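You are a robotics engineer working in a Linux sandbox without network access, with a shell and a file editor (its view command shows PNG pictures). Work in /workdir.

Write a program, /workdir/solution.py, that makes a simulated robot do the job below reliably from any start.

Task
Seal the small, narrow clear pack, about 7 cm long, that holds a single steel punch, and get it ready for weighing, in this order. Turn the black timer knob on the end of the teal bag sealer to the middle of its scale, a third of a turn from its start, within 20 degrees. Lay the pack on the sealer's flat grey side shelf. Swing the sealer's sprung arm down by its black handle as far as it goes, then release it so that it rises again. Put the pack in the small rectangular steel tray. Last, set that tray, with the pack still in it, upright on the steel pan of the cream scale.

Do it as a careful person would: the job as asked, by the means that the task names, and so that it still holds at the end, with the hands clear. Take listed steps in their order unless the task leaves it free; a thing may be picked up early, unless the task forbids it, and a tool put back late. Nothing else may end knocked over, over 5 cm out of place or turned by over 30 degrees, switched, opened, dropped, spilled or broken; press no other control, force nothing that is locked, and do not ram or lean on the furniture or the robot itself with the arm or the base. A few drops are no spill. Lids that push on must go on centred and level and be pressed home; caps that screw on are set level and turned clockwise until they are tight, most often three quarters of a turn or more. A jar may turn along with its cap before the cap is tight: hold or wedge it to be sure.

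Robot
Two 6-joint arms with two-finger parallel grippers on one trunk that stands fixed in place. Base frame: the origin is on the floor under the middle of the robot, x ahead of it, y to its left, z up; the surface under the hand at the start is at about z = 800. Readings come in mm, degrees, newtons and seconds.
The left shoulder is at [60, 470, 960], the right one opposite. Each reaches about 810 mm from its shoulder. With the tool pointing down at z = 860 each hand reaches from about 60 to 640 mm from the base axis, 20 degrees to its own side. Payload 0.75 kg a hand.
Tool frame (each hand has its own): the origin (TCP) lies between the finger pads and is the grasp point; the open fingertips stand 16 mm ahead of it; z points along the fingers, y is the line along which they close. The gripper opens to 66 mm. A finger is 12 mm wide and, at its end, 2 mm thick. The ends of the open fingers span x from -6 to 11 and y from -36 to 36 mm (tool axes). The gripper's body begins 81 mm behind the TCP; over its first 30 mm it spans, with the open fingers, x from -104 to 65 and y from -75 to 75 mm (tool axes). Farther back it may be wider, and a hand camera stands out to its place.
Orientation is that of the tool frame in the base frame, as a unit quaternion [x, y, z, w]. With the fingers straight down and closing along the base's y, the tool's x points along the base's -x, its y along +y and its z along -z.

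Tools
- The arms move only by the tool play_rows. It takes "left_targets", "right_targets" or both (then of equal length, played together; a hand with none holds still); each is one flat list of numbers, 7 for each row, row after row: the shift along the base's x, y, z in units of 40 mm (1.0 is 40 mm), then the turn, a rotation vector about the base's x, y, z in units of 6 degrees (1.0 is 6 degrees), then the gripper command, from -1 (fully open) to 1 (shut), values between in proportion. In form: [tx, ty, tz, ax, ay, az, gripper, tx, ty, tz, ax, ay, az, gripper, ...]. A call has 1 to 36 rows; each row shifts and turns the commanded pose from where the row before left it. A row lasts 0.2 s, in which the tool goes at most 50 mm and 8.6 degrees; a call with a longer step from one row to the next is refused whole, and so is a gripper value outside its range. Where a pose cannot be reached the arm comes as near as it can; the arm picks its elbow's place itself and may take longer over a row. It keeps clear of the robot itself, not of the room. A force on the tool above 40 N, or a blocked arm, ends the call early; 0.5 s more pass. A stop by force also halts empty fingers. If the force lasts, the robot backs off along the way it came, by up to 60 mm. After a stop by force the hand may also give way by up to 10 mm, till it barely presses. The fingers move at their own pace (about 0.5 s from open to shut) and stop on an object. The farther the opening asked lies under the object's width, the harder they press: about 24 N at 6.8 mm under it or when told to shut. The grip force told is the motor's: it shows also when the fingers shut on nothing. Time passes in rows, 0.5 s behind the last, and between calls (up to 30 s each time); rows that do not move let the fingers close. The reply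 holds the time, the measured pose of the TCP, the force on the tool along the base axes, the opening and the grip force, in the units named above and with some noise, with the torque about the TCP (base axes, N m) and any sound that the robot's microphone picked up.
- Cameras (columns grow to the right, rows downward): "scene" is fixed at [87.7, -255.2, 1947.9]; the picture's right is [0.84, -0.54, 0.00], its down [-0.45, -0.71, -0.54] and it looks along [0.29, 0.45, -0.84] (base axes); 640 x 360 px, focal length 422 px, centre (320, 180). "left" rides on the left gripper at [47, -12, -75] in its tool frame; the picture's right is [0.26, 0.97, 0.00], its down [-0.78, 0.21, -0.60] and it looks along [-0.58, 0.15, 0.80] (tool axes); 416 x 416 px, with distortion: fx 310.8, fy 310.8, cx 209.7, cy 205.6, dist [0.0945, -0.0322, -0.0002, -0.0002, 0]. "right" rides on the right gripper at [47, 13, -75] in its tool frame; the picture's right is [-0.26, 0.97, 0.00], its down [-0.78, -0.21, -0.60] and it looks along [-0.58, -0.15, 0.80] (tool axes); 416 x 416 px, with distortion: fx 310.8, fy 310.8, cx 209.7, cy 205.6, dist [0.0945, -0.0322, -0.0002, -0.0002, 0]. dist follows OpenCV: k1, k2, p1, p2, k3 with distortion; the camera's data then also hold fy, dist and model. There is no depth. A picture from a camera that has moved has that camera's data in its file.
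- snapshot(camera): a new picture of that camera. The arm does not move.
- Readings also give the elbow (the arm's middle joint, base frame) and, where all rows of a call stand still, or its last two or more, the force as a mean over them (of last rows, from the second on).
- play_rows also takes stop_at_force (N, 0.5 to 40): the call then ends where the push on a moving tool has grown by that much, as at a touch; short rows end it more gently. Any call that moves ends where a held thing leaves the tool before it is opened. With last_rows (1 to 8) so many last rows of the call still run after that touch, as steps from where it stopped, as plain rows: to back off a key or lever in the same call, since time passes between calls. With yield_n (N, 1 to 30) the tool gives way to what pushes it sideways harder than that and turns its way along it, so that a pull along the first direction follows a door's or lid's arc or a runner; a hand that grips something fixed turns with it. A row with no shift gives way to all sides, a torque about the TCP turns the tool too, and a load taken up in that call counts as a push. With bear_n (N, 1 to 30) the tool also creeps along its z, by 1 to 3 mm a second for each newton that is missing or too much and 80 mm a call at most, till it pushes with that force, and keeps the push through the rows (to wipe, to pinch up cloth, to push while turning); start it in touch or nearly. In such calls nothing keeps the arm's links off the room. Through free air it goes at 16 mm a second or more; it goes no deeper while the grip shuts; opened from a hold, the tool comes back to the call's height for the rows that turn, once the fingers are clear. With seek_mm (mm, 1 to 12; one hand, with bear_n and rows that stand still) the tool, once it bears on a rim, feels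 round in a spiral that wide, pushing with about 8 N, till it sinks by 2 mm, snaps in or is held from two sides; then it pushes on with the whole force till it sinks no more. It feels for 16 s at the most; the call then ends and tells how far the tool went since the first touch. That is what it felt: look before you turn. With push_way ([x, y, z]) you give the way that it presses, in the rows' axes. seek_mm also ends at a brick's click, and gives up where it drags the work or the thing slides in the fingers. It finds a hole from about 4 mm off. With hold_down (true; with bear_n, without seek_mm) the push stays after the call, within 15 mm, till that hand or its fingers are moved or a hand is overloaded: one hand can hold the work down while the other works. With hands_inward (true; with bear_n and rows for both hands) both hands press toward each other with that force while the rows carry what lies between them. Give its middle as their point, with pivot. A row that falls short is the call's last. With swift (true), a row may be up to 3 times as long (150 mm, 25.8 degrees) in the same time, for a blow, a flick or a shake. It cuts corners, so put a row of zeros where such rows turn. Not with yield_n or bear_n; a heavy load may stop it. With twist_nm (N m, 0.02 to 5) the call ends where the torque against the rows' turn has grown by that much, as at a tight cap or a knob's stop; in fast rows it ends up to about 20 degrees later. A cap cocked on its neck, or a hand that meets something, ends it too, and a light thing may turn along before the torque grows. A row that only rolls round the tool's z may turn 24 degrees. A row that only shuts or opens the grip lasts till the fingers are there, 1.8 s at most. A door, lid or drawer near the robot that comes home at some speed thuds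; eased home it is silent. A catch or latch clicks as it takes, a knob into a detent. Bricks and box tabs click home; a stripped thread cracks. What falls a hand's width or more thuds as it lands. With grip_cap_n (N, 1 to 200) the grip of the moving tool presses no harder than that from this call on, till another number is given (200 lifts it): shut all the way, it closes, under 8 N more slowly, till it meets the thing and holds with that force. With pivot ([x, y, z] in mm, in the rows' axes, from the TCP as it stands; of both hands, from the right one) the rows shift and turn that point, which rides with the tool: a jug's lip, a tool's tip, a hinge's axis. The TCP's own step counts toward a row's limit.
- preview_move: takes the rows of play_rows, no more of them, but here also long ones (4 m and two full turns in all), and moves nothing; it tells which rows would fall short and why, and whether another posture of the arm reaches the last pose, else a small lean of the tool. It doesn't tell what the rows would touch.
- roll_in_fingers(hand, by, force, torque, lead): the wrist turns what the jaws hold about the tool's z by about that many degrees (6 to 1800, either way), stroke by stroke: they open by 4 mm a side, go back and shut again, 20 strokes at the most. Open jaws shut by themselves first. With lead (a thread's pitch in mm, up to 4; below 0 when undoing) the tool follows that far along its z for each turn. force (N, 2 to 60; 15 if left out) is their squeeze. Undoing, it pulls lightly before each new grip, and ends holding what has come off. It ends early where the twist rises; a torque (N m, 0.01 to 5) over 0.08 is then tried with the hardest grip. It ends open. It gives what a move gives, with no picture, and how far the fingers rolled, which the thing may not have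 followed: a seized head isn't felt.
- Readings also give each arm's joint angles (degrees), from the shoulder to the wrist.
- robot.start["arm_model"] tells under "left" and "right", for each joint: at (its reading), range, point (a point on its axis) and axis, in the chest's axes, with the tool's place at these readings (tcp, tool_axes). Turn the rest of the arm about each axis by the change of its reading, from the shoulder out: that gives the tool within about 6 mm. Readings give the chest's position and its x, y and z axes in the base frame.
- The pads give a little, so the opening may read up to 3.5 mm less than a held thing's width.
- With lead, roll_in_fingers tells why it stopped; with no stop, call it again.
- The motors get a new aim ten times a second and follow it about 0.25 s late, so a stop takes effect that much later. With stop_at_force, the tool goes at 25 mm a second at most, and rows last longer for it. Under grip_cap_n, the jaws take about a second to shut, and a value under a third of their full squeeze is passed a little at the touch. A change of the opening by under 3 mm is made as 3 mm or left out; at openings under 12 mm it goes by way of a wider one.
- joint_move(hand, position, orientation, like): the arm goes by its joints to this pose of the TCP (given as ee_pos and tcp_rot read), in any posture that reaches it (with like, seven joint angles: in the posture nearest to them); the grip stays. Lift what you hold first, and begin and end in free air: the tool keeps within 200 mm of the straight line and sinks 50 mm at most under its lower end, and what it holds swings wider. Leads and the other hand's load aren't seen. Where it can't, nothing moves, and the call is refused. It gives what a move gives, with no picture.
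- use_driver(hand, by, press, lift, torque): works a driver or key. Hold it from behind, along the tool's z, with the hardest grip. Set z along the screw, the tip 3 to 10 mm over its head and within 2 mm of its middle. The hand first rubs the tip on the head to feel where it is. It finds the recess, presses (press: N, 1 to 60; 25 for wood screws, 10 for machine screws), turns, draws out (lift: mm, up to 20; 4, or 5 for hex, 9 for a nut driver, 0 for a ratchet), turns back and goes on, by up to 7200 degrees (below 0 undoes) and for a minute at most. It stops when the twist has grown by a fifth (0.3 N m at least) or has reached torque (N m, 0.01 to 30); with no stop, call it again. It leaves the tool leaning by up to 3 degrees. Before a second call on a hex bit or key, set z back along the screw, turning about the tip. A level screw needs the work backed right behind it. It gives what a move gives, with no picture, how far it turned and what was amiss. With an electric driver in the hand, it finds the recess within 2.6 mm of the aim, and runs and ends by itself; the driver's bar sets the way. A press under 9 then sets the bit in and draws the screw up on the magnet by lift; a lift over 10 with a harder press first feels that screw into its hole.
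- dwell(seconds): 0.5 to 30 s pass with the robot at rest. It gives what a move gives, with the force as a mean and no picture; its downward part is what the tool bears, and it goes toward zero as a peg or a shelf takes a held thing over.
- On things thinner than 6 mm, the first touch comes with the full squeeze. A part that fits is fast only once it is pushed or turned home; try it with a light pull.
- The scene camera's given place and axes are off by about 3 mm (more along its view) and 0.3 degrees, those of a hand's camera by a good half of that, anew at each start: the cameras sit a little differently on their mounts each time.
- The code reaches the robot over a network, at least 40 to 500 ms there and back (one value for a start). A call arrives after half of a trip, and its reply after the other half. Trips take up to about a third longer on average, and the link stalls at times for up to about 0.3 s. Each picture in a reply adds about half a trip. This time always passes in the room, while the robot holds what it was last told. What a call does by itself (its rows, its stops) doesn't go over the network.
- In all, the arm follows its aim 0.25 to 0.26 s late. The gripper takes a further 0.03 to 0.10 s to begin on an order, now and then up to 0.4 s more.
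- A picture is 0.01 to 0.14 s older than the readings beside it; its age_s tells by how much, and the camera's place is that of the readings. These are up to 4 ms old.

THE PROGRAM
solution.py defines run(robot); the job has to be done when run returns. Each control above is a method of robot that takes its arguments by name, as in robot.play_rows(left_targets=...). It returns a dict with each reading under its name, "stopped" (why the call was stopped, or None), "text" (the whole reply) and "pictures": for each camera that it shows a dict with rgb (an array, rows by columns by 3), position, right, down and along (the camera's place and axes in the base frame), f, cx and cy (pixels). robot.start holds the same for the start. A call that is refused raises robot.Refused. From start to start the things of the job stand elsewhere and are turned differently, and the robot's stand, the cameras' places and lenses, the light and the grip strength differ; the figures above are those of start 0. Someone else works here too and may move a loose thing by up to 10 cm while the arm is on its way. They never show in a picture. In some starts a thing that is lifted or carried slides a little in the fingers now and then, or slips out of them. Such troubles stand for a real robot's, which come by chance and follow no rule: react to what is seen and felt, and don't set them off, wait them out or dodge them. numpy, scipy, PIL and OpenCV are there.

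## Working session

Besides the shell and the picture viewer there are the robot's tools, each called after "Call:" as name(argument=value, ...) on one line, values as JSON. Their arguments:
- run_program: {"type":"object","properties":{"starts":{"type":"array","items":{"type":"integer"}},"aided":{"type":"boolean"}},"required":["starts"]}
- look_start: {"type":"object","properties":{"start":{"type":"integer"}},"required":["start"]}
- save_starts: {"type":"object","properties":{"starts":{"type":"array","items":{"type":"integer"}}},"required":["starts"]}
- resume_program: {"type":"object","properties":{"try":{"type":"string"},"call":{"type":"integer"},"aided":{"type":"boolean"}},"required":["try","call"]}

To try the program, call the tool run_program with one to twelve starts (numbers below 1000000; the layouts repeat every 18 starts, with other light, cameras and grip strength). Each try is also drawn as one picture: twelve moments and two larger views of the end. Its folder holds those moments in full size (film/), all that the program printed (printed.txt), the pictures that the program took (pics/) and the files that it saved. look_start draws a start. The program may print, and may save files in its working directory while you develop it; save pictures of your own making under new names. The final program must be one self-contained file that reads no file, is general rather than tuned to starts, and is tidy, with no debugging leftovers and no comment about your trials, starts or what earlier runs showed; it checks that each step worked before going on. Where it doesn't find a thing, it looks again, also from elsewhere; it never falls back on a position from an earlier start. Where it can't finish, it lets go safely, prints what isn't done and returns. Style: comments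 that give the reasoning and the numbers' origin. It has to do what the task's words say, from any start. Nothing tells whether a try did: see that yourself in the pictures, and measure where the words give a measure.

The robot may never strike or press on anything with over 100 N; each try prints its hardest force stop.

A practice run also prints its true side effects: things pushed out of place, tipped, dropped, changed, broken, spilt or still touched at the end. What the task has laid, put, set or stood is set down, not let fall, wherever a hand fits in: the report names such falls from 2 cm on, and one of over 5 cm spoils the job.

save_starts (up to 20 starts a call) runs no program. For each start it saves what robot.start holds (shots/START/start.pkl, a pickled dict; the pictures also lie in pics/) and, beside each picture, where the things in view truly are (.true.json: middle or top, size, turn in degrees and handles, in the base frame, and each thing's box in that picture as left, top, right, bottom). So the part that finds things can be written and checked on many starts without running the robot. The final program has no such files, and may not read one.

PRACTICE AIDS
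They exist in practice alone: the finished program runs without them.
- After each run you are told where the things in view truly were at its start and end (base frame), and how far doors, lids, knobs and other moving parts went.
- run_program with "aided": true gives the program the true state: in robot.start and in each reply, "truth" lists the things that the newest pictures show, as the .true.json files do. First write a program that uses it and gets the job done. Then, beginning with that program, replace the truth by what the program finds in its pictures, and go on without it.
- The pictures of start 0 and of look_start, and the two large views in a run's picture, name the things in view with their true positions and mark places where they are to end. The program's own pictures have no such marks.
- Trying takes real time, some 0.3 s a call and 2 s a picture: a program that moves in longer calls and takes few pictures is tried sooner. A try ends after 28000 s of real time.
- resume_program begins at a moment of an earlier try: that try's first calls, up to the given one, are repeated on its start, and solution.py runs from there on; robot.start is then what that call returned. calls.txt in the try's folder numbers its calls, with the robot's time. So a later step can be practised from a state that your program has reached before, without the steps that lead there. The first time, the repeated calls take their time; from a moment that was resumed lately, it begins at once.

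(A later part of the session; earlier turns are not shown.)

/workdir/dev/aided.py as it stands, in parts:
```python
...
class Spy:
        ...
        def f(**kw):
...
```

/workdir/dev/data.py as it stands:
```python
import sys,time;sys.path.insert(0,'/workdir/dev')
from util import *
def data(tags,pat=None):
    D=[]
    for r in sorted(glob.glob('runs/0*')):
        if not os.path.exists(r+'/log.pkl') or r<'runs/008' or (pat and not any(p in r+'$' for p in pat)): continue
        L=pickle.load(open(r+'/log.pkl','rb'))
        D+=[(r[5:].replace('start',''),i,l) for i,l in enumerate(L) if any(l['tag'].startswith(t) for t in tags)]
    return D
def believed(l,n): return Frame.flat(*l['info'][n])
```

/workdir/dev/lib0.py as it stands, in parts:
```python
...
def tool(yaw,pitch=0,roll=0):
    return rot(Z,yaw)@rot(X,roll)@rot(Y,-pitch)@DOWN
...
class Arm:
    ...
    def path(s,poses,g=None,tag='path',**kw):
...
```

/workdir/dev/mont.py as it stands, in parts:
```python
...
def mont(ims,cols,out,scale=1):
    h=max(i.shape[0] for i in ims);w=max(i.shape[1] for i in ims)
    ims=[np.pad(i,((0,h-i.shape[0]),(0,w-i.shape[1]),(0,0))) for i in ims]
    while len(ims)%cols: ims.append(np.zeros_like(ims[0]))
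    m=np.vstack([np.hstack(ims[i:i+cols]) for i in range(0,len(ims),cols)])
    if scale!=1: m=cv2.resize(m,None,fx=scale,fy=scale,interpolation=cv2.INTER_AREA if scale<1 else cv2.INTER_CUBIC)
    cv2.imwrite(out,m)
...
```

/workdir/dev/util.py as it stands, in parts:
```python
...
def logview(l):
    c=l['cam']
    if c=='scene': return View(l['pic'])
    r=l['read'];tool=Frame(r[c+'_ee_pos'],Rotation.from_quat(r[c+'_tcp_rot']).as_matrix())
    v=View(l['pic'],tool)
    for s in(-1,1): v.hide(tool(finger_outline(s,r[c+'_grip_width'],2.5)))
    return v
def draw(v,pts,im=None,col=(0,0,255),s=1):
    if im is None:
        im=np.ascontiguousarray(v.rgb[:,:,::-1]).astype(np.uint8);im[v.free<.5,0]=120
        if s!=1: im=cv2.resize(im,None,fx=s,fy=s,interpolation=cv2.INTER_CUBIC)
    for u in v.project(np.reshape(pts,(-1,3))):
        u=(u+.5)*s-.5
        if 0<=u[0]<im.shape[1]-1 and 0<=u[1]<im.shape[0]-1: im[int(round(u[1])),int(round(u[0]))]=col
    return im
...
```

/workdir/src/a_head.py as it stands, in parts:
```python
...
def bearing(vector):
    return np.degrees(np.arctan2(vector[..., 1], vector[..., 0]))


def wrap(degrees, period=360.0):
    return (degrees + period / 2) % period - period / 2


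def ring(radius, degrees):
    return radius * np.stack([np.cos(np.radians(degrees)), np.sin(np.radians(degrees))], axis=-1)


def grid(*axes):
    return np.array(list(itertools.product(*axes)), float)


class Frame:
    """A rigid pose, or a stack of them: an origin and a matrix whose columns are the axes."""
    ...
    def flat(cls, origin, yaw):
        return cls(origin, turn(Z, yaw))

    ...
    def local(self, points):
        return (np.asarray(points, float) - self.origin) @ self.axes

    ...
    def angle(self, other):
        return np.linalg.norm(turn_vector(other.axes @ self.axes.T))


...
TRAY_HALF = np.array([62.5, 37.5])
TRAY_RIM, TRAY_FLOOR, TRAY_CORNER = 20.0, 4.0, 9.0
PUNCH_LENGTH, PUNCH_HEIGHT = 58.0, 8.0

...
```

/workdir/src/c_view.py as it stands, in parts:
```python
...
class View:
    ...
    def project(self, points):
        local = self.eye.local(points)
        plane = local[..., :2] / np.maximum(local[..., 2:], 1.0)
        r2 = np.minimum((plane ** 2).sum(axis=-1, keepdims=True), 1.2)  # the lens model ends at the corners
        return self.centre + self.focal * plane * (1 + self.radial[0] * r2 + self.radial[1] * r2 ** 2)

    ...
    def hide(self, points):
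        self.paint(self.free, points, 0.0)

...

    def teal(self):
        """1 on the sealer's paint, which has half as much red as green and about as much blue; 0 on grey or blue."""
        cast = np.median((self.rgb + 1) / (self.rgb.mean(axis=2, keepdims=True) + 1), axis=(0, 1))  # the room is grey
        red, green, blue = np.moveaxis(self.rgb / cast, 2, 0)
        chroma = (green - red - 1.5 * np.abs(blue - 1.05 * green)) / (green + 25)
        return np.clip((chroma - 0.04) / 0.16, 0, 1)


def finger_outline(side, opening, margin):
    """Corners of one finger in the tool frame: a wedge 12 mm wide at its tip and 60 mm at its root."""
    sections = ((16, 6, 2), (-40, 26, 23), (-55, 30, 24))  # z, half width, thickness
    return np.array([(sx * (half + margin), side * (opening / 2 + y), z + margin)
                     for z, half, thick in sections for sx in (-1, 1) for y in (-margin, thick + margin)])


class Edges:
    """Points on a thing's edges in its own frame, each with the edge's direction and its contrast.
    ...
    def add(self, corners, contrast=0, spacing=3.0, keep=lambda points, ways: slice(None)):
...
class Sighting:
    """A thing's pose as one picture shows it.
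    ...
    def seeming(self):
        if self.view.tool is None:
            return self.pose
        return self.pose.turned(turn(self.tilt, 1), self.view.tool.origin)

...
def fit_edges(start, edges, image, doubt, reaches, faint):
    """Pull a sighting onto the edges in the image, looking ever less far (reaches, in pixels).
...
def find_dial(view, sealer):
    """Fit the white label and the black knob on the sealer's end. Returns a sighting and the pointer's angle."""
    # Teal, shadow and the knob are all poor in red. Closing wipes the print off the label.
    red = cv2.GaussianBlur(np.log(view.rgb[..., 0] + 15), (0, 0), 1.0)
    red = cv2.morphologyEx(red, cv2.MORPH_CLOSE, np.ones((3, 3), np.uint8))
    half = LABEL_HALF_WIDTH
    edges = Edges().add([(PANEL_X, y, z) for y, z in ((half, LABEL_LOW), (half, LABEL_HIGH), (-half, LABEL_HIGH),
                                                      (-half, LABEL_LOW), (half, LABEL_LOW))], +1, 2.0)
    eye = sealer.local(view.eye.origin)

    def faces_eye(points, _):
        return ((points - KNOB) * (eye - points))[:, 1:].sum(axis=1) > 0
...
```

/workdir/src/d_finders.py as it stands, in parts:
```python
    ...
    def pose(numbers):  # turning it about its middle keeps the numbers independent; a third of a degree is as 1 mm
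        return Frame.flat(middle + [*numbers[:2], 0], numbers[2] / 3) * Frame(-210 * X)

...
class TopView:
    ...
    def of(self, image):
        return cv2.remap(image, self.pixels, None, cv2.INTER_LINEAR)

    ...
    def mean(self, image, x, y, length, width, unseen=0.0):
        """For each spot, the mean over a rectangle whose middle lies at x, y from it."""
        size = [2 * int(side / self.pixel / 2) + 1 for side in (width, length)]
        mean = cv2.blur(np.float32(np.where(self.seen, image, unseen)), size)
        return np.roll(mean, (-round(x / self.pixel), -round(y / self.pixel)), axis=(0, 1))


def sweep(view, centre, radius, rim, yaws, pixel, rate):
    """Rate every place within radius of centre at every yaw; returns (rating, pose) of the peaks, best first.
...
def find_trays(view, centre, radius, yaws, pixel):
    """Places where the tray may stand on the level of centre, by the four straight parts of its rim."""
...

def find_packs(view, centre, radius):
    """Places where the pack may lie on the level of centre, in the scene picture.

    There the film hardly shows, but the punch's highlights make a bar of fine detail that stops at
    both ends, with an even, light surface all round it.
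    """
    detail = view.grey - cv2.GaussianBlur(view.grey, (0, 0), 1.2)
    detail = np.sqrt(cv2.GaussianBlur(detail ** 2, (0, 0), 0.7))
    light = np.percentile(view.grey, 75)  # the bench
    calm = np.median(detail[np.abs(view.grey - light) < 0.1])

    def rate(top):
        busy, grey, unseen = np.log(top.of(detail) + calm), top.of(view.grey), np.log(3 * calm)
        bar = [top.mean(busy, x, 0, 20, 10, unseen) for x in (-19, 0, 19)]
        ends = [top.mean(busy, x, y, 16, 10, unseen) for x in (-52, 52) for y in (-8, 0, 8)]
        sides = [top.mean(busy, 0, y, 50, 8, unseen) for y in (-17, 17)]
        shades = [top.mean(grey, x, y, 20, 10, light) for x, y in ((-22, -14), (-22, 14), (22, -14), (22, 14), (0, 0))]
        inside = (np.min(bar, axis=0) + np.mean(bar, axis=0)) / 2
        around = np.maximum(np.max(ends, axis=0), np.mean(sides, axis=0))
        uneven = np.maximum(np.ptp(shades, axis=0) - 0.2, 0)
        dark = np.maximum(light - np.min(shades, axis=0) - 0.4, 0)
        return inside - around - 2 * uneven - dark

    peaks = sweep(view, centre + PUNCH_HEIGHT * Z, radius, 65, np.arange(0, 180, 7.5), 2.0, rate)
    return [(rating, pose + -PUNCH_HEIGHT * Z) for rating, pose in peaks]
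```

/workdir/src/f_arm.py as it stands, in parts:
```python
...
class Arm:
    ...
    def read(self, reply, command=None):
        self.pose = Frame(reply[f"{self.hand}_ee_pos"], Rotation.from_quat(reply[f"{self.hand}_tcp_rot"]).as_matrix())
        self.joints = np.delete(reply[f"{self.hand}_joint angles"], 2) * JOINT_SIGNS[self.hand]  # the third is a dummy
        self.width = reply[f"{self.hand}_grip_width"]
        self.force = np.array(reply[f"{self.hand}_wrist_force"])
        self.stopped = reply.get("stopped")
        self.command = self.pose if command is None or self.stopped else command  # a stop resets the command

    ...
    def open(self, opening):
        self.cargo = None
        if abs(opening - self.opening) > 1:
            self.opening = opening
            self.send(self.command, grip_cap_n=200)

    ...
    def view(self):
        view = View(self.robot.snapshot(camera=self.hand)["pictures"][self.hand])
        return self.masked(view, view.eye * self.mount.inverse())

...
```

View /workdir/pics/p0.png

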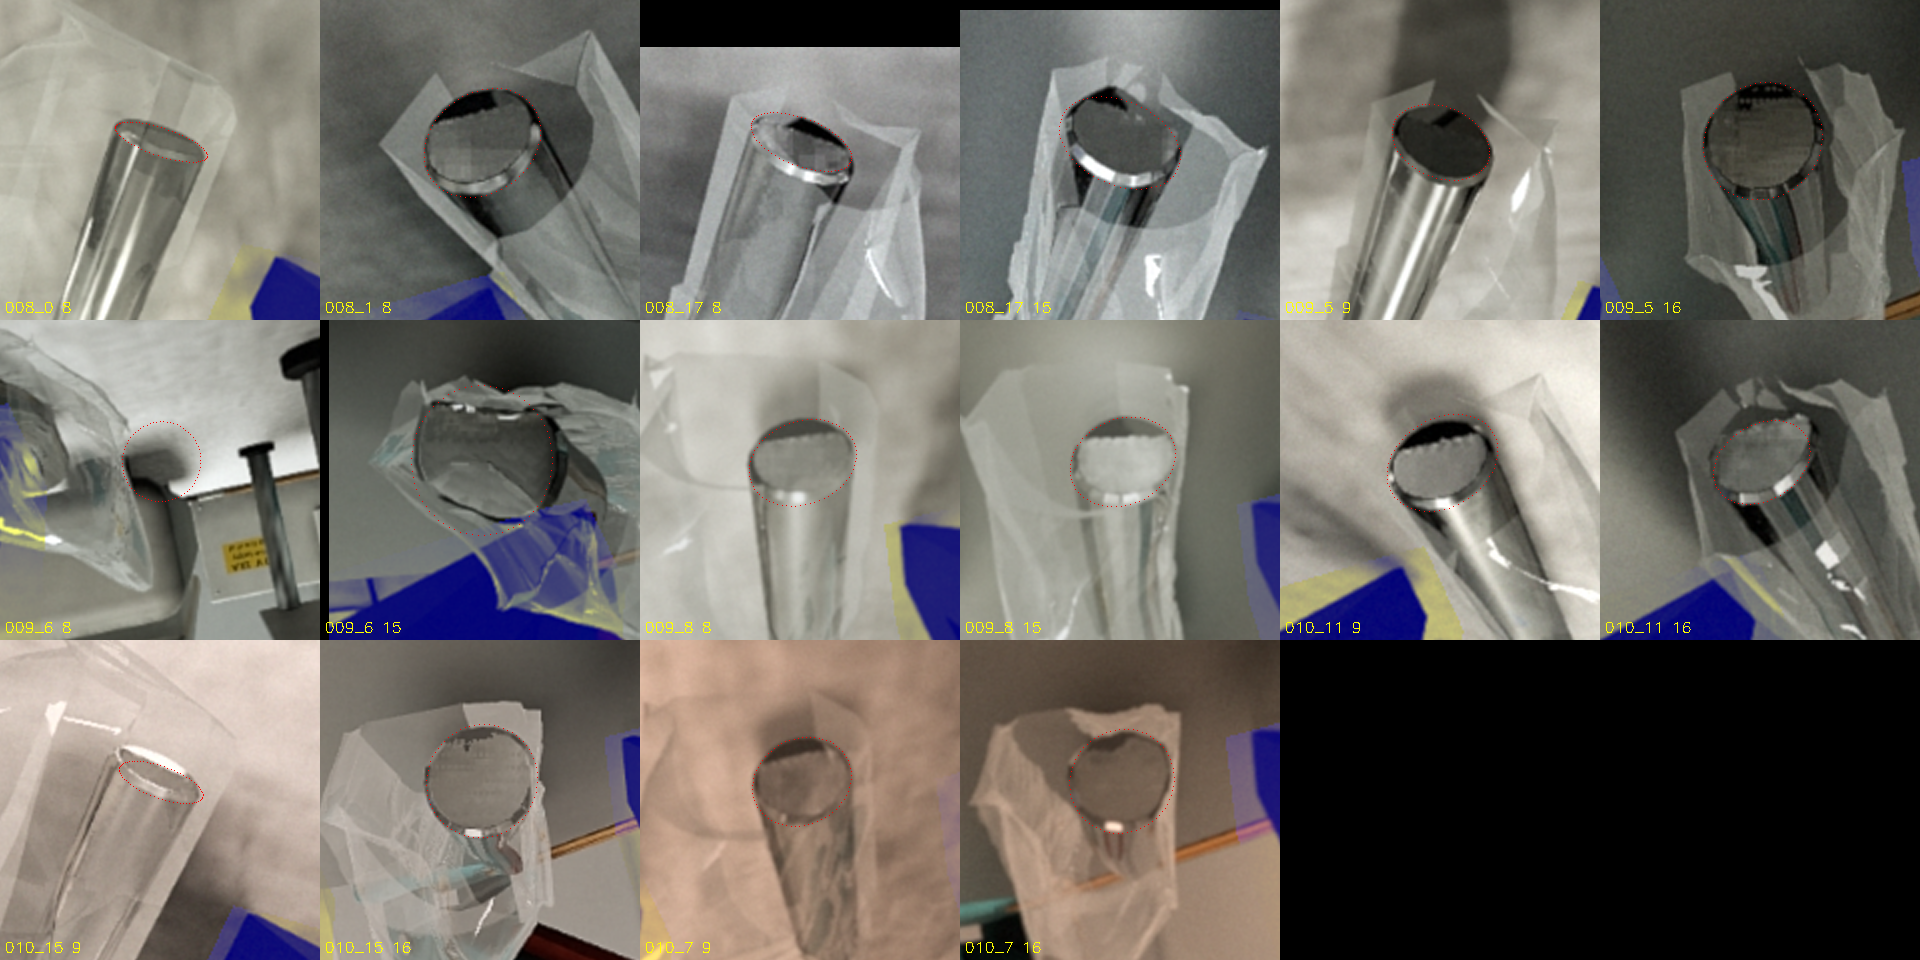

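```bash
cd /workdir && python3 - <<'EOF'
s=open('src/c_view.py').read()
old=s[s.index("    def teal(self):"):s.index("def finger_outline")]
new='''    def colours(self):
        """Red, green and blue without the camera's colour cast; most of the room is grey."""
        cast = np.median((self.rgb + 1) / (self.rgb.mean(axis=2, keepdims=True) + 1), axis=(0, 1))
        return np.moveaxis(self.rgb / cast, 2, 0)

    def teal(self):
        """1 on the sealer's paint, which has half as much red as green and about as much blue; 0 on grey or blue."""
        red, green, blue = self.colours()
        chroma = (green - red - 1.5 * np.abs(blue - 1.05 * green)) / (green + 25)
        return np.clip((chroma - 0.04) / 0.16, 0, 1)


def blur(image, pixels):
    return cv2.GaussianBlur(image, (0, 0), pixels)


'''
s=s.replace(old,new).replace("cv2.GaussianBlur(np.log(view.rgb[..., 0] + 15), (0, 0), 1.0)","blur(np.log(view.rgb[..., 0] + 15), 1.0)")
open('src/c_view.py','w').write(s)
s=open('src/a_head.py').read()
s=s.replace("PUNCH_LENGTH, PUNCH_HEIGHT = 58.0, 8.0","PUNCH_LENGTH, PUNCH_RADIUS, PUNCH_HEIGHT = 58.0, 6.0, 7.0")
open('src/a_head.py','w').write(s)
s=open('src/d_finders.py').read()
s=s.replace('''    detail = view.grey - cv2.GaussianBlur(view.grey, (0, 0), 1.2)
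    detail = np.sqrt(cv2.GaussianBlur(detail ** 2, (0, 0), 0.7))
''','''    detail = np.sqrt(blur((view.grey - blur(view.grey, 1.2)) ** 2, 0.7))
''')
s+='''

def find_packs_close(view, expected, radius, spread):
    """Places where the pack may lie, up to radius and spread degrees from a pose, in a hand's picture.

    Lying flat it shows as the striped punch, on edge as crumpled film. Either is a colourless bar of
    fine detail on a calm surface. Only its near end counts, for the film's height smears the far one.
    """
    detail = np.log(blur(np.abs(blur(view.grey, 0.8) - blur(view.grey, 2.0)), 1.5) + 0.004)
    red, green, _ = view.colours()
    coloured = np.clip(np.abs(blur((red - green) / (green + 25), 3.0)) / 0.06 - 1, 0, 1)
    calm = np.percentile(detail[view.free > 0.99], 30)
    busy = np.clip(detail - calm, 0, 1.6)

    def rate(top):
        around, inside = top.of(busy), top.of(busy * (1 - coloured))
        bar = [top.mean(inside, x, 0, 20, 12) for x in (-30, -10, 10)]
        end = [top.mean(around, -52, y, 14, 12, 0.5) for y in (-10, 0, 10)]
        sides = [top.mean(around, -15, y, 50, 10, 0.5) for y in (-21, 21)]
        return (np.min(bar, axis=0) + np.mean(bar, axis=0) - np.max(end, axis=0) - np.mean(sides, axis=0)) / 2

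    away = bearing(expected.origin - view.eye.origin)
    yaws = away + wrap(expected.yaw - away + np.arange(-spread, spread + 1, 5), 180)
    peaks = sweep(view, expected.origin + PUNCH_HEIGHT * Z, radius, 65, yaws, 1.0, rate)
    return [(rating, pose + -PUNCH_HEIGHT * Z) for rating, pose in peaks]


def find_punch_end(view, pack):
    """How far along and across from a pose the punch lies, seen from between the lowered fingers, or None.

    Its flat end is a circle of known size, which tells the distance even from a grazing angle.
    """
    # Doubling the angle of the picture's slope makes edges count alike whichever side is the brighter.
    down, right = np.gradient(blur(view.grey, 1.3))
    slope = blur(((right + 1j * down) / (np.hypot(right, down) + 0.006)).astype(np.complex64).__pow__(2)[..., None].view(np.float32), 0.7)
    slope = (slope[..., 0] + 1j * slope[..., 1]) * view.free
    spots = grid(np.arange(-27, 28, 1.5), np.arange(-26, 26, 0.4), np.arange(-4, 6, 0.4))
    centres = pack(spots + [-PUNCH_LENGTH / 2, 0, PUNCH_HEIGHT])
    pixels, across, up = (view.project(centres + step) @ [1, 1j] for step in (0, pack.axes[:, 1], Z))
    across, up = across - pixels, up - pixels
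    circle = ring(PUNCH_RADIUS, np.arange(0, 360, 10))
    rating = np.zeros(len(spots))
    for y, z in circle:
        rim, tangent = pixels + y * across + z * up, y * up - z * across
        rows, columns = (np.rint(part).astype(int).clip(0, size - 1) for part, size in zip((rim.imag, rim.real), slope.shape))
        rating -= (slope[rows, columns] * tangent.conj() / tangent).real / len(circle)
    best = (rating - ((spots / [80, 80, 15]) ** 2).sum(axis=1)).argmax()
    return spots[best, :2], rating[best]
'''
s=s.replace('''    slope = blur(((right + 1j * down) / (np.hypot(right, down) + 0.006)).astype(np.complex64).__pow__(2)[..., None].view(np.float32), 0.7)
    slope = (slope[..., 0] + 1j * slope[..., 1]) * view.free
''','''    slope = ndimage.gaussian_filter(((right + 1j * down) / (np.hypot(right, down) + 0.006)) ** 2, 0.7) * view.free
''')
open('src/d_finders.py','w').write(s)
EOF
cat > dev/tpack.py <<'EOF'
import sys;sys.path.insert(0,'/workdir/dev')
from data import *
pat=sys.argv[1:];ims=[];ims2=[]
for r,i,l in data(['pack','down5'],pat):
    v=logview(l);e=believed(l,'pack');t0=time.time()
    if l['tag']=='down5':
        tips=v.tool(grid((-6,6),(-28,28),(16,)));lv=tips[:,2].min()
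        c=v.tool([0,0,8]);fr=Frame.flat([*c[:2],lv],bearing(v.tool.axes[:,1])-90)
        o,a=find_punch_end(v,fr);print(r,i,'DOWN',o,'%.2f'%a,'-> rel believed',e.local(fr([*o,0])),'%.1fs'%(time.time()-t0))
        continue
    c=find_packs_close(v,e,45,35)
    print(r,i,l['tag'],[('%.2f'%a,e.local(p.origin)[:2].round(),round(wrap(p.yaw-e.yaw,180))) for a,p in c[:3]],'%.1f'%(time.time()-t0))
EOF
python3 dev/tpack.py
```

```text
008_0 6 pack110 [('1.17', array([-12.,  -5.]), 0), ('0.65', array([-39., -15.]), 35), ('0.07', array([-7., 41.]), 0)] 0.1
008_0 7 pack55 [('1.15', array([-11.,  -4.]), 0), ('0.56', array([-38., -14.]), 35), ('0.04', array([-1., 30.]), 30)] 0.1
008_0 8 DOWN [4.5 4. ] 0.57 -> rel believed [-3.6 -6.  -0.5] 0.2s
008_0 9 pack70 [('1.28', array([-7., -1.]), -5), ('0.59', array([-41.,   2.]), -5), ('0.11', array([28.,  6.]), 35)] 0.1
008_0 13 pack110 [('1.30', array([-5., -3.]), 0), ('0.69', array([-43.,  -5.]), 35), ('0.00', array([ 10., -41.]), -25)] 0.1
008_0 14 pack55 [('1.24', array([-5., -3.]), 0), ('0.55', array([-35.,  -1.]), 0)] 0.1
008_1 6 pack110 [('0.96', array([  8., -12.]), -10), ('0.35', array([-9., 11.]), 35), ('0.21', array([ 38., -12.]), -10)] 0.1
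008_1 7 pack55 [('0.93', array([  9., -12.]), -5), ('0.37', array([-9.,  8.]), 35), ('0.18', array([ 39., -14.]), -15)] 0.1
008_1 8 DOWN [-12.   -8.8] 0.69 -> rel believed [-7.8 -8.   7.2] 0.2s
008_1 9 pack70 [('1.18', array([-5.,  5.]), 5), ('0.39', array([-38.,  -1.]), 30), ('0.38', array([39., -2.]), 30)] 0.1
008_1 13 pack110 [('1.26', array([1., 5.]), 5), ('0.45', array([29., -0.]), -30), ('0.22', array([-39.,  -7.]), 15)] 0.1
008_1 14 pack55 [('1.28', array([7., 9.]), 0), ('0.36', array([-23.,  18.]), -20), ('0.36', array([34.,  9.]), 25)] 0.1
008_17 6 pack110 [('0.76', array([-2., -4.]), -5), ('0.28', array([43.,  6.]), 35), ('0.17', array([22., 23.]), -15)] 0.1
008_17 7 pack55 [('0.84', array([-2., -4.]), -5), ('0.28', array([37.,  3.]), 30), ('0.14', array([22., 23.]), -15)] 0.1
008_17 8 DOWN [-7.5 -1.6] 0.52 -> rel believed [-8.1 -3.3 -0.5] 0.2s
008_17 9 pack70 [('1.12', array([-4., -1.]), 0), ('0.45', array([32.,  2.]), 35)] 0.1
008_17 13 pack110 [('1.12', array([3., 3.]), 0), ('0.48', array([-35.,   1.]), 35), ('0.02', array([-11., -42.]), 0)] 0.1
008_17 14 pack55 [('1.11', array([4., 3.]), 0), ('0.44', array([-31.,   1.]), 35), ('0.02', array([-11., -43.]), 5)] 0.1
008_17 15 DOWN [-6.  -4.4] 0.56 -> rel believed [ 6.8  4.8 -1.7] 0.2s
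009_5 7 pack110 [('1.28', array([5., 0.]), 0), ('0.52', array([42.,  8.]), 35), ('0.26', array([-28.,  10.]), -35)] 0.1
009_5 8 pack55 [('1.26', array([ 6., -2.]), -5), ('0.49', array([42.,  5.]), 30), ('0.28', array([-24.,   6.]), -35)] 0.1
009_5 9 DOWN [ 0.  -4.4] 0.69 -> rel believed [-0.1 -3.2  2.1] 0.2s
009_5 10 pack70 [('1.43', array([ 8., -3.]), 0), ('0.61', array([ 35., -10.]), -35), ('0.37', array([-25.,   3.]), -25)] 0.1
009_5 14 pack110 [('1.32', array([-6., -2.]), -10), ('0.33', array([21., -9.]), -35)] 0.1
009_5 15 pack55 [('1.33', array([-2., -1.]), -10), ('0.40', array([-34.,   4.]), -15), ('0.33', array([ 31., -10.]), -25)] 0.1
009_5 16 DOWN [-6.  8.] 0.56 -> rel believed [ 7.9 -7.6  7.2] 0.2s
009_6 6 pack110 [('1.29', array([-10., -17.]), -5), ('0.62', array([16., 32.]), 0), ('0.14', array([-14.,  40.]), -35)] 0.1
009_6 7 pack55 [('1.25', array([-11., -17.]), -5), ('0.61', array([20., 33.]), 5), ('0.16', array([ 23., -16.]), 25)] 0.1
009_6 8 DOWN [-10.5 -18. ] 0.36 -> rel believed [ -6.6 -19.3  -4.7] 0.2s
009_6 9 pack70 [('1.03', array([-36.,   5.]), 20)] 0.1
009_6 13 pack110 [('0.93', array([20.,  8.]), 35), ('0.49', array([-27.,  12.]), 35), ('0.22', array([-23., -19.]), -35)] 0.1
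009_6 14 pack55 [('0.94', array([17.,  9.]), 30), ('0.46', array([-26.,  12.]), 35), ('0.05', array([-23., -17.]), -35)] 0.1
009_6 15 DOWN [-13.5  -5.2] 0.32 -> rel believed [12.7  7.2 -3.3] 0.2s
009_8 6 pack110 [('1.27', array([-14.,  -7.]), -10), ('0.62', array([29., 33.]), -20), ('0.16', array([12., 13.]), 35)] 0.1
009_8 7 pack55 [('1.27', array([-12.,  -7.]), -10), ('0.52', array([30., 33.]), -25), ('0.32', array([-38.,  -9.]), 25)] 0.1
009_8 8 DOWN [ 0.  14.4] 0.51 -> rel believed [  0.6 -13.8   5.7] 0.1s
009_8 9 pack70 [('1.22', array([-15.,  -1.]), 5), ('0.42', array([18., -4.]), -35)] 0.1
009_8 13 pack110 [('1.27', array([-18.,  -4.]), -5), ('0.49', array([ 7., -4.]), -35), ('0.23', array([ 38., -13.]), 15)] 0.1
009_8 14 pack55 [('1.07', array([-12.,  -5.]), 5), ('0.55', array([13., -4.]), -20), ('0.46', array([-45.,  -2.]), 35)] 0.1
009_8 15 DOWN [ 1.5 10.4] 0.50 -> rel believed [ -4.3 -12.5   4.6] 0.1s
010_11 7 pack110 [('1.39', array([  4., -13.]), -5), ('0.50', array([38., -7.]), 35), ('0.32', array([-23., -11.]), 10)] 0.1
010_11 8 pack55 [('1.37', array([  3., -12.]), -5), ('0.45', array([39., -7.]), 35), ('0.32', array([-22., -11.]), 10)] 0.1
010_11 9 DOWN [  0.  -11.2] 0.58 -> rel believed [  0.1 -11.4   1.5] 0.1s
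010_11 10 pack70 [('1.33', array([-1.,  6.]), 20), ('0.50', array([26., -3.]), -35), ('0.21', array([-29.,  -7.]), 35)] 0.1
010_11 14 pack110 [('1.45', array([2., 5.]), 0), ('0.57', array([-43.,   7.]), -35), ('0.20', array([34.,  7.]), 35)] 0.1
010_11 15 pack55 [('1.31', array([8., 8.]), -5), ('0.43', array([38., -0.]), -30), ('0.28', array([-44.,   4.]), -30)] 0.1
010_11 16 DOWN [ -1.5 -10.8] 0.58 -> rel believed [ 4.3  9.8 -0. ] 0.1s
010_15 7 pack110 [('1.28', array([-14.,  -9.]), -5), ('0.16', array([-45.,  -2.]), 20), ('0.02', array([-36.,  24.]), 25)] 0.1
010_15 8 pack55 [('1.30', array([-14., -11.]), -5), ('0.32', array([-40.,  20.]), 35), ('0.00', array([-10.,  34.]), -10)] 0.1
010_15 9 DOWN [4.5 4.4] 0.40 -> rel believed [-6.3 -8.6  1.7] 0.1s
010_15 10 pack70 [('1.29', array([-3.,  3.]), 5), ('0.63', array([-29.,  10.]), -30)] 0.1
010_15 14 pack110 [('1.29', array([ 4., -2.]), -5), ('0.59', array([-35.,  -2.]), 35), ('0.15', array([36.,  4.]), 30)] 0.1
010_15 15 pack55 [('1.28', array([ 5., -3.]), -5), ('0.54', array([-43.,  -1.]), 35), ('0.12', array([35.,  0.]), 35)] 0.1
010_15 16 DOWN [0. 8.] 0.54 -> rel believed [ 4.3 -7.3  3.1] 0.1s
010_7 7 pack110 [('1.28', array([-17.,   8.]), -10), ('0.17', array([ 6., 35.]), -30), ('0.10', array([-21.,  37.]), 5)] 0.1
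010_7 8 pack55 [('1.25', array([-15.,   6.]), -10), ('0.16', array([ 5., 32.]), -35), ('0.12', array([-20.,  34.]), 5)] 0.1
010_7 9 DOWN [6.  6.8] 0.62 -> rel believed [-7.3 -6.9  2.7] 0.1s
010_7 10 pack70 [('1.11', array([21.,  1.]), 10), ('0.41', array([-1., 14.]), -25), ('0.30', array([-41.,   9.]), 30)] 0.1
010_7 14 pack110 [('1.13', array([12.,  1.]), 10), ('0.67', array([-37.,   2.]), 35), ('0.25', array([43.,  8.]), 35)] 0.1
010_7 15 pack55 [('1.12', array([22., -2.]), 10), ('0.34', array([-18.,   5.]), 25), ('0.30', array([-43.,   3.]), 35)] 0.1
010_7 16 DOWN [4.5 9.6] 0.49 -> rel believed [-0.1 -9.3 -6.7] 0.2s
```

```bash
cd /workdir && python3 - <<'EOF'
s=open('src/d_finders.py').read()
s=s.replace('''def find_packs(view''','''def tray_edges(view, tray):
    """The outer edge of the tray's rim, and the foot of the walls that face the camera."""
    def outline(inset, height):
        corners = [(TRAY_HALF - TRAY_CORNER) * np.sign(ring(1.0, first + 45)) + ring(TRAY_CORNER - inset, first + np.arange(0, 91, 15))
                   for first in range(0, 450, 90)]
        return np.c_[np.vstack(corners)[:29], np.full(29, height)]

    def faces_eye(points, ways):
        return (np.cross(ways, Z) * (tray.local(view.eye.origin) - points)).sum(axis=1) > 25

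    return Edges().add(outline(0, TRAY_RIM), spacing=2.0).add(outline(1, 1), spacing=4.0, keep=faces_eye)


def find_tray_close(view, expected, radius, spread):
    """The best fit of the tray's edges to a hand's picture, up to radius and spread degrees from a pose."""
    yaws = expected.yaw + np.arange(-spread, spread + 1, 4)
    starts = [pose for rise in (-14, 0, 14) for _, pose in find_trays(view, expected.origin + rise * Z, radius, yaws, 1.5)[:3]]
    image = blur(view.grey, 0.8)
    fits = [fit_edges(Sighting(view, pose), tray_edges(view, pose), image, np.array([20, 20, 10, 10, 3, 3, 0.01]),
                      (12, 9, 6, 4, 3, 2), 0.05) for pose in starts]
    return max(fits, key=lambda seen: seen.support, default=None)


def find_packs(view''')
open('src/d_finders.py','w').write(s)
EOF
cat > dev/ttray.py <<'EOF'
import sys;sys.path.insert(0,'/workdir/dev')
from data import *
pat=sys.argv[1:];ims=[];rng=np.random.default_rng(0)
for r,i,l in data(['tray','down200'],pat):
    if l['cam']=='scene' or (l['tag']=='down200' and pat[:1]!=['_']): continue
    v=logview(l);e=believed(l,'tray');t0=time.time()
    if 'grip' in l['info']:
        g=Frame(*l['info']['grip'][1:]);v.hide(v.tool(g.local(grid((-48, 48), (-16, 16), (-3, 34)))))
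    s=find_tray_close(v,e,45,20)
    if s is None: print(r,i,'none');continue
    print(r,i,l['tag'],s.pose.origin-e.origin,round(wrap(s.pose.yaw-e.yaw,180),1),s.tilt,'%.2f'%s.support,'%.1fs'%(time.time()-t0))
    ims.append(lab(draw(v,s.seeming()(tray_edges(v,s.pose).points))[:,:,::-1],f'{r} {i}'))
mont(ims[-20:],5,'pics/p0.png')
EOF
python3 dev/ttray.py
```

```text
008_17 16 trayheld [ -3.9  -3.8 -14.5] 16.6 [ 0.2  0.1 -0. ] 0.16 0.2s
008_17 18 tray [-10.5  -0.5 -12.9] -1.4 [-3.  -3.2  0. ] 0.88 0.3s
008_17 21 tray [ -0.8  -1.6 -17.1] -0.2 [-1.3  0.5  0. ] 0.98 0.2s
009_5 17 trayheld [ 13.4  35.9 -15.1] -2.4 [-0.5  0.2  0. ] 0.80 0.2s
009_5 19 tray [ 3.4  3.7 -3.9] -2.3 [ 0.2 -1.3 -0. ] 0.97 0.2s
009_5 22 tray [-11.5  -9.    1.5] -1.6 [-1.6  0.7 -0. ] 0.88 0.2s
009_8 16 trayheld [  6.3   6.3 -13.5] -5.0 [ 0.2  0.9 -0. ] 0.72 0.2s
009_8 18 tray [  7.1  -2.1 -20.5] -4.8 [2.2 0.7 0. ] 0.87 0.2s
009_8 21 tray [10.4  1.4 -4.9] -0.4 [ 1.3 -0.2 -0. ] 0.99 0.2s
010_11 17 trayheld [  5.2 -29.2 -14.1] -0.4 [ 0.1 -0.2  0. ] 0.66 0.2s
010_11 19 tray [ 0.9  5.  -2.4] -0.3 [1.  0.7 0. ] 0.98 0.2s
010_11 22 tray [ -3.1  10.1 -11.4] -4.6 [ 1.2 -2.9 -0. ] 0.94 0.3s
010_15 17 trayheld [  9.1   0.7 -15.8] 1.4 [-0.   0.7 -0. ] 0.73 0.2s
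010_15 19 tray [-0.2  0.7 -1.8] 0.8 [-0.6 -1.2  0. ] 1.00 0.2s
010_15 22 tray [  5.5  -0.5 -12.9] 0.8 [ 2.4 -1.5  0. ] 0.96 0.2s
010_7 17 trayheld [ 28.  -17.4  -0.9] -3.8 [-3.9  3.  -0. ] 0.76 0.2s
010_7 19 tray [ 6.6 -8.8 -3.1] -3.0 [-3.  -2.2  0. ] 1.00 0.2s
010_7 22 tray [  5.9  -4.9 -23.3] -1.8 [-4.   2.3  0. ] 0.83 0.3s
```

View /workdir/pics/p0.png

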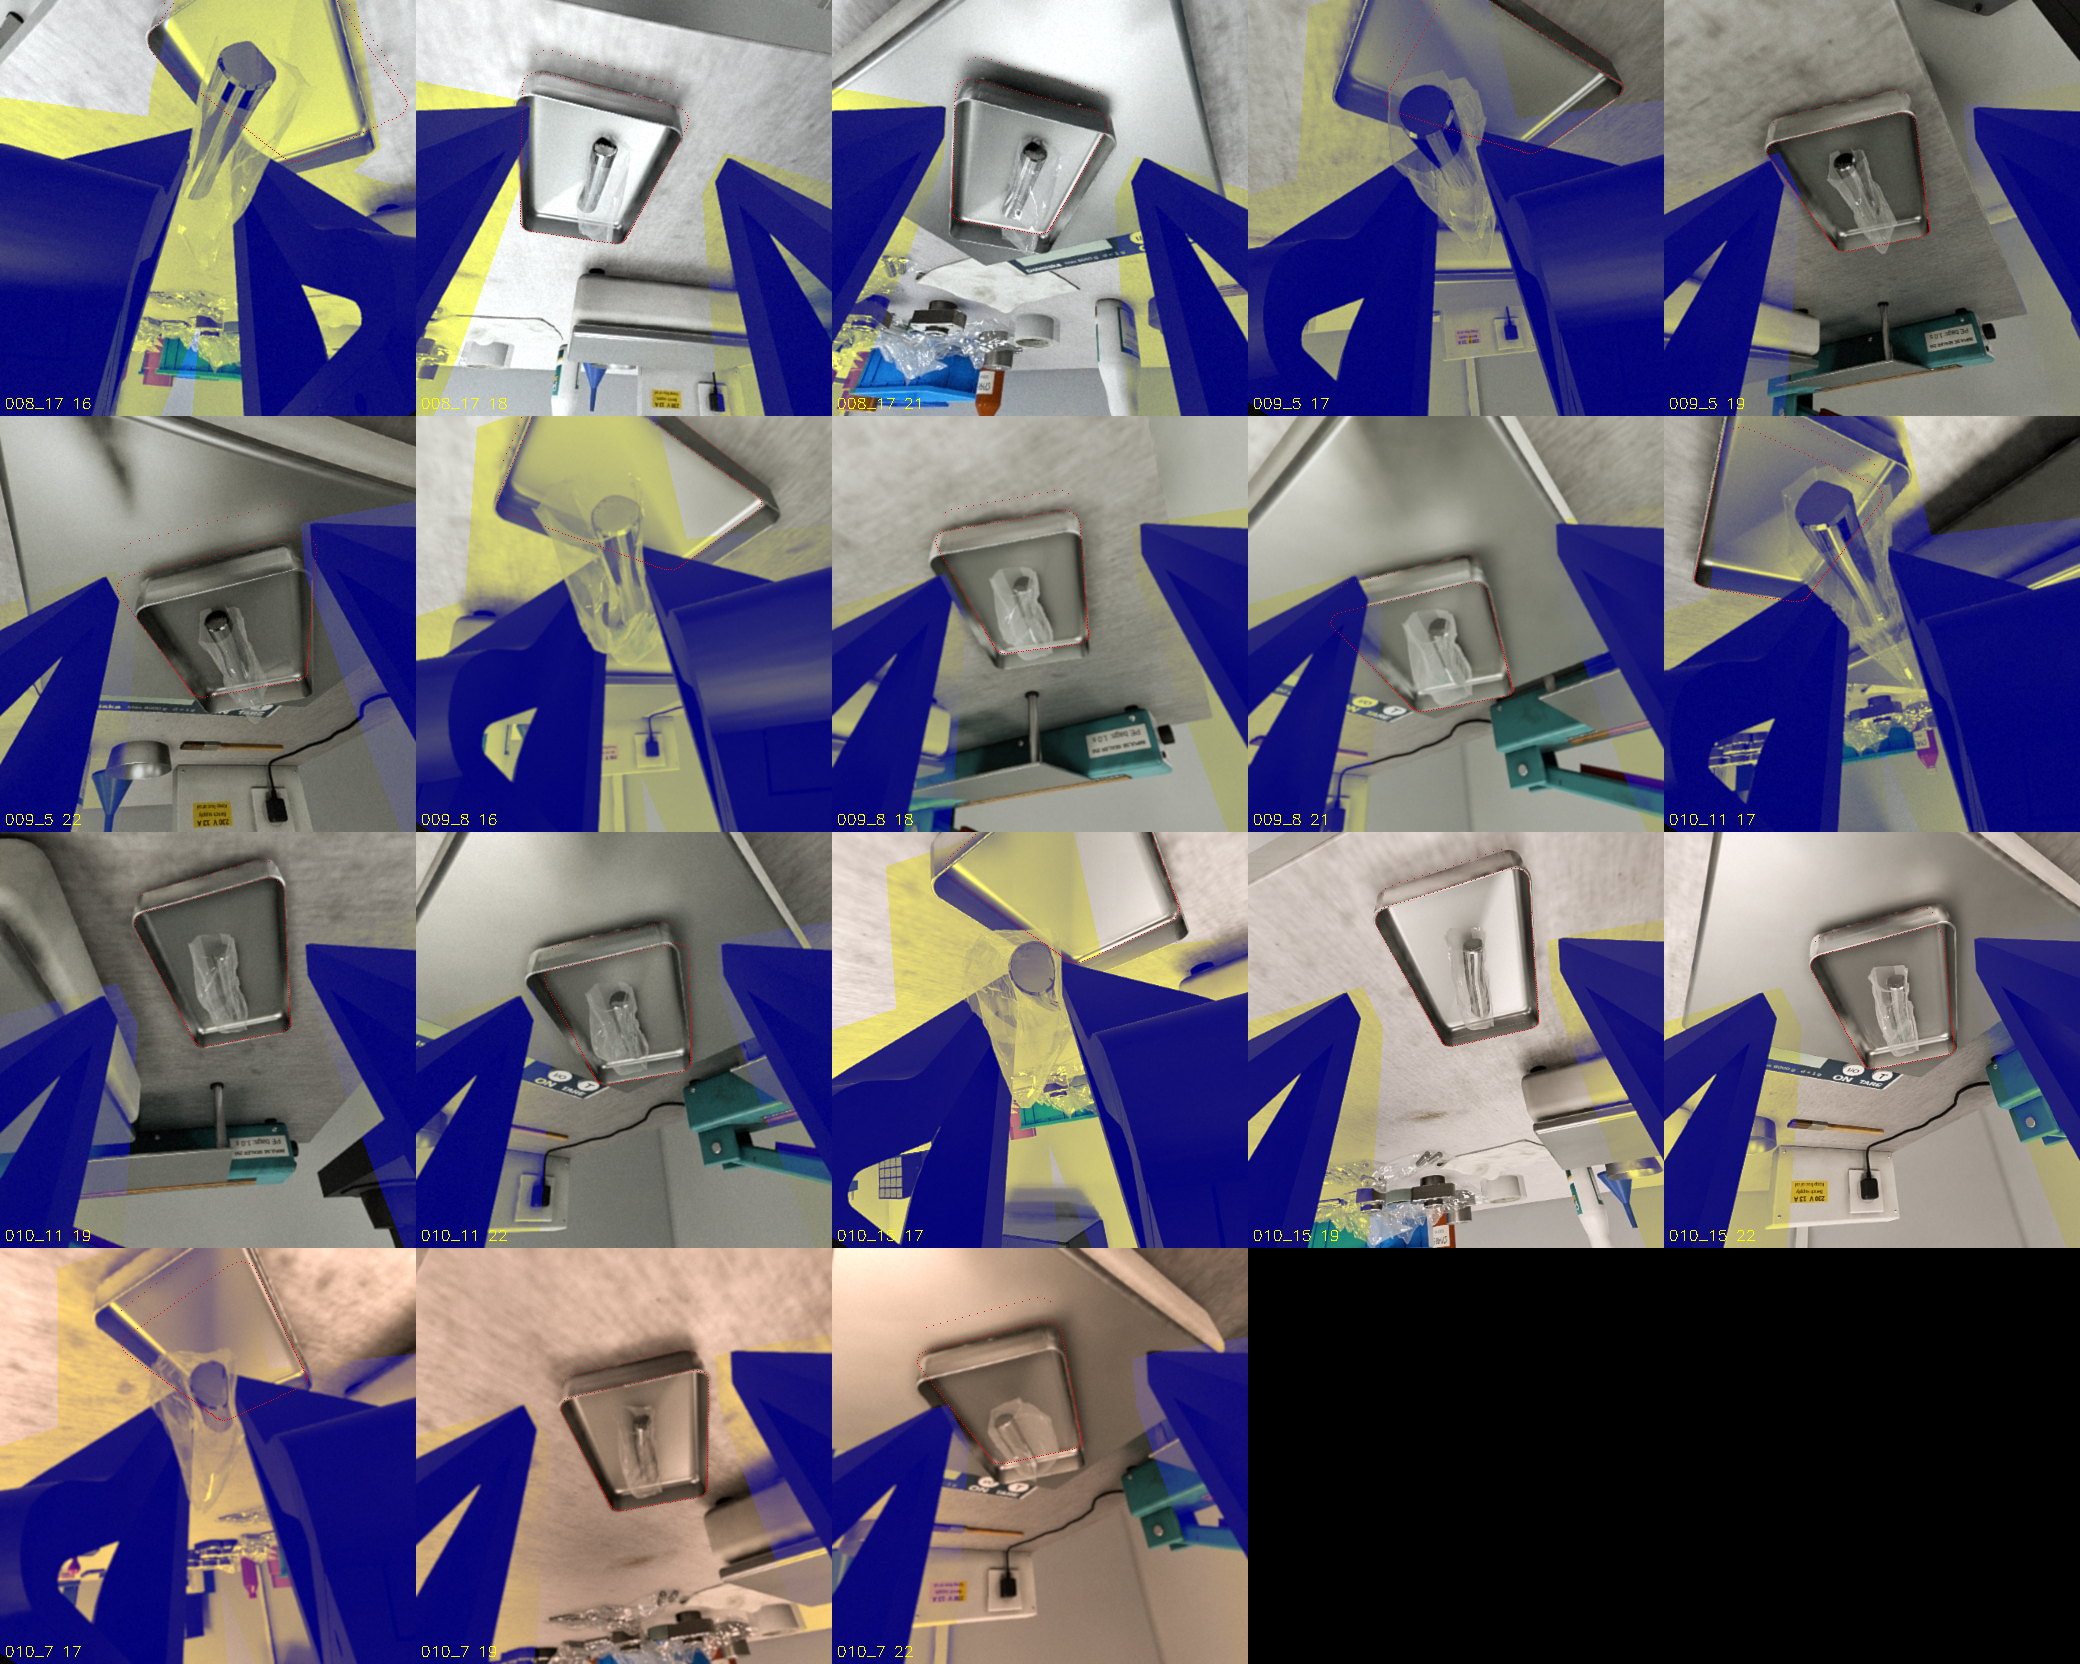

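```bash
cd /workdir && cat > dev/t.py <<'EOF'
import sys;sys.path.insert(0,'/workdir/dev')
from data import *
ims=[]
def outline(inset, height):
    corners = [(TRAY_HALF - TRAY_CORNER) * np.sign(ring(1.0, first + 45)) + ring(TRAY_CORNER - inset, first + np.arange(0, 91, 15)) for first in range(0, 450, 90)]
    return np.c_[np.vstack(corners)[:29], np.full(29, height)]
for r,i,l in data(['tray']):
    if (r,i) not in[('009_5',19),('010_11',19),('010_15',19),('010_7',19)]: continue
    v=logview(l);s=find_tray_close(v,believed(l,'tray'),45,20);f=s.seeming()
    im=draw(v,f(Edges().add(outline(0,20),spacing=2).points),s=4)
    im=draw(v,f(Edges().add(outline(0,0),spacing=2).points),im,(0,255,0),s=4)
    im=draw(v,f(Edges().add(outline(2.5,4),spacing=2).points),im,(255,0,255),s=4)
    u=(v.project(f([0,0,10]))*4).astype(int);im=np.pad(im,((500,500),(500,500),(0,0)))[u[1]+50:u[1]+850,u[0]+100:u[0]+900]
    ims.append(im)
mont(ims,2,'pics/p0.png')
EOF
python3 dev/t.py
```

```text
(no output)
```

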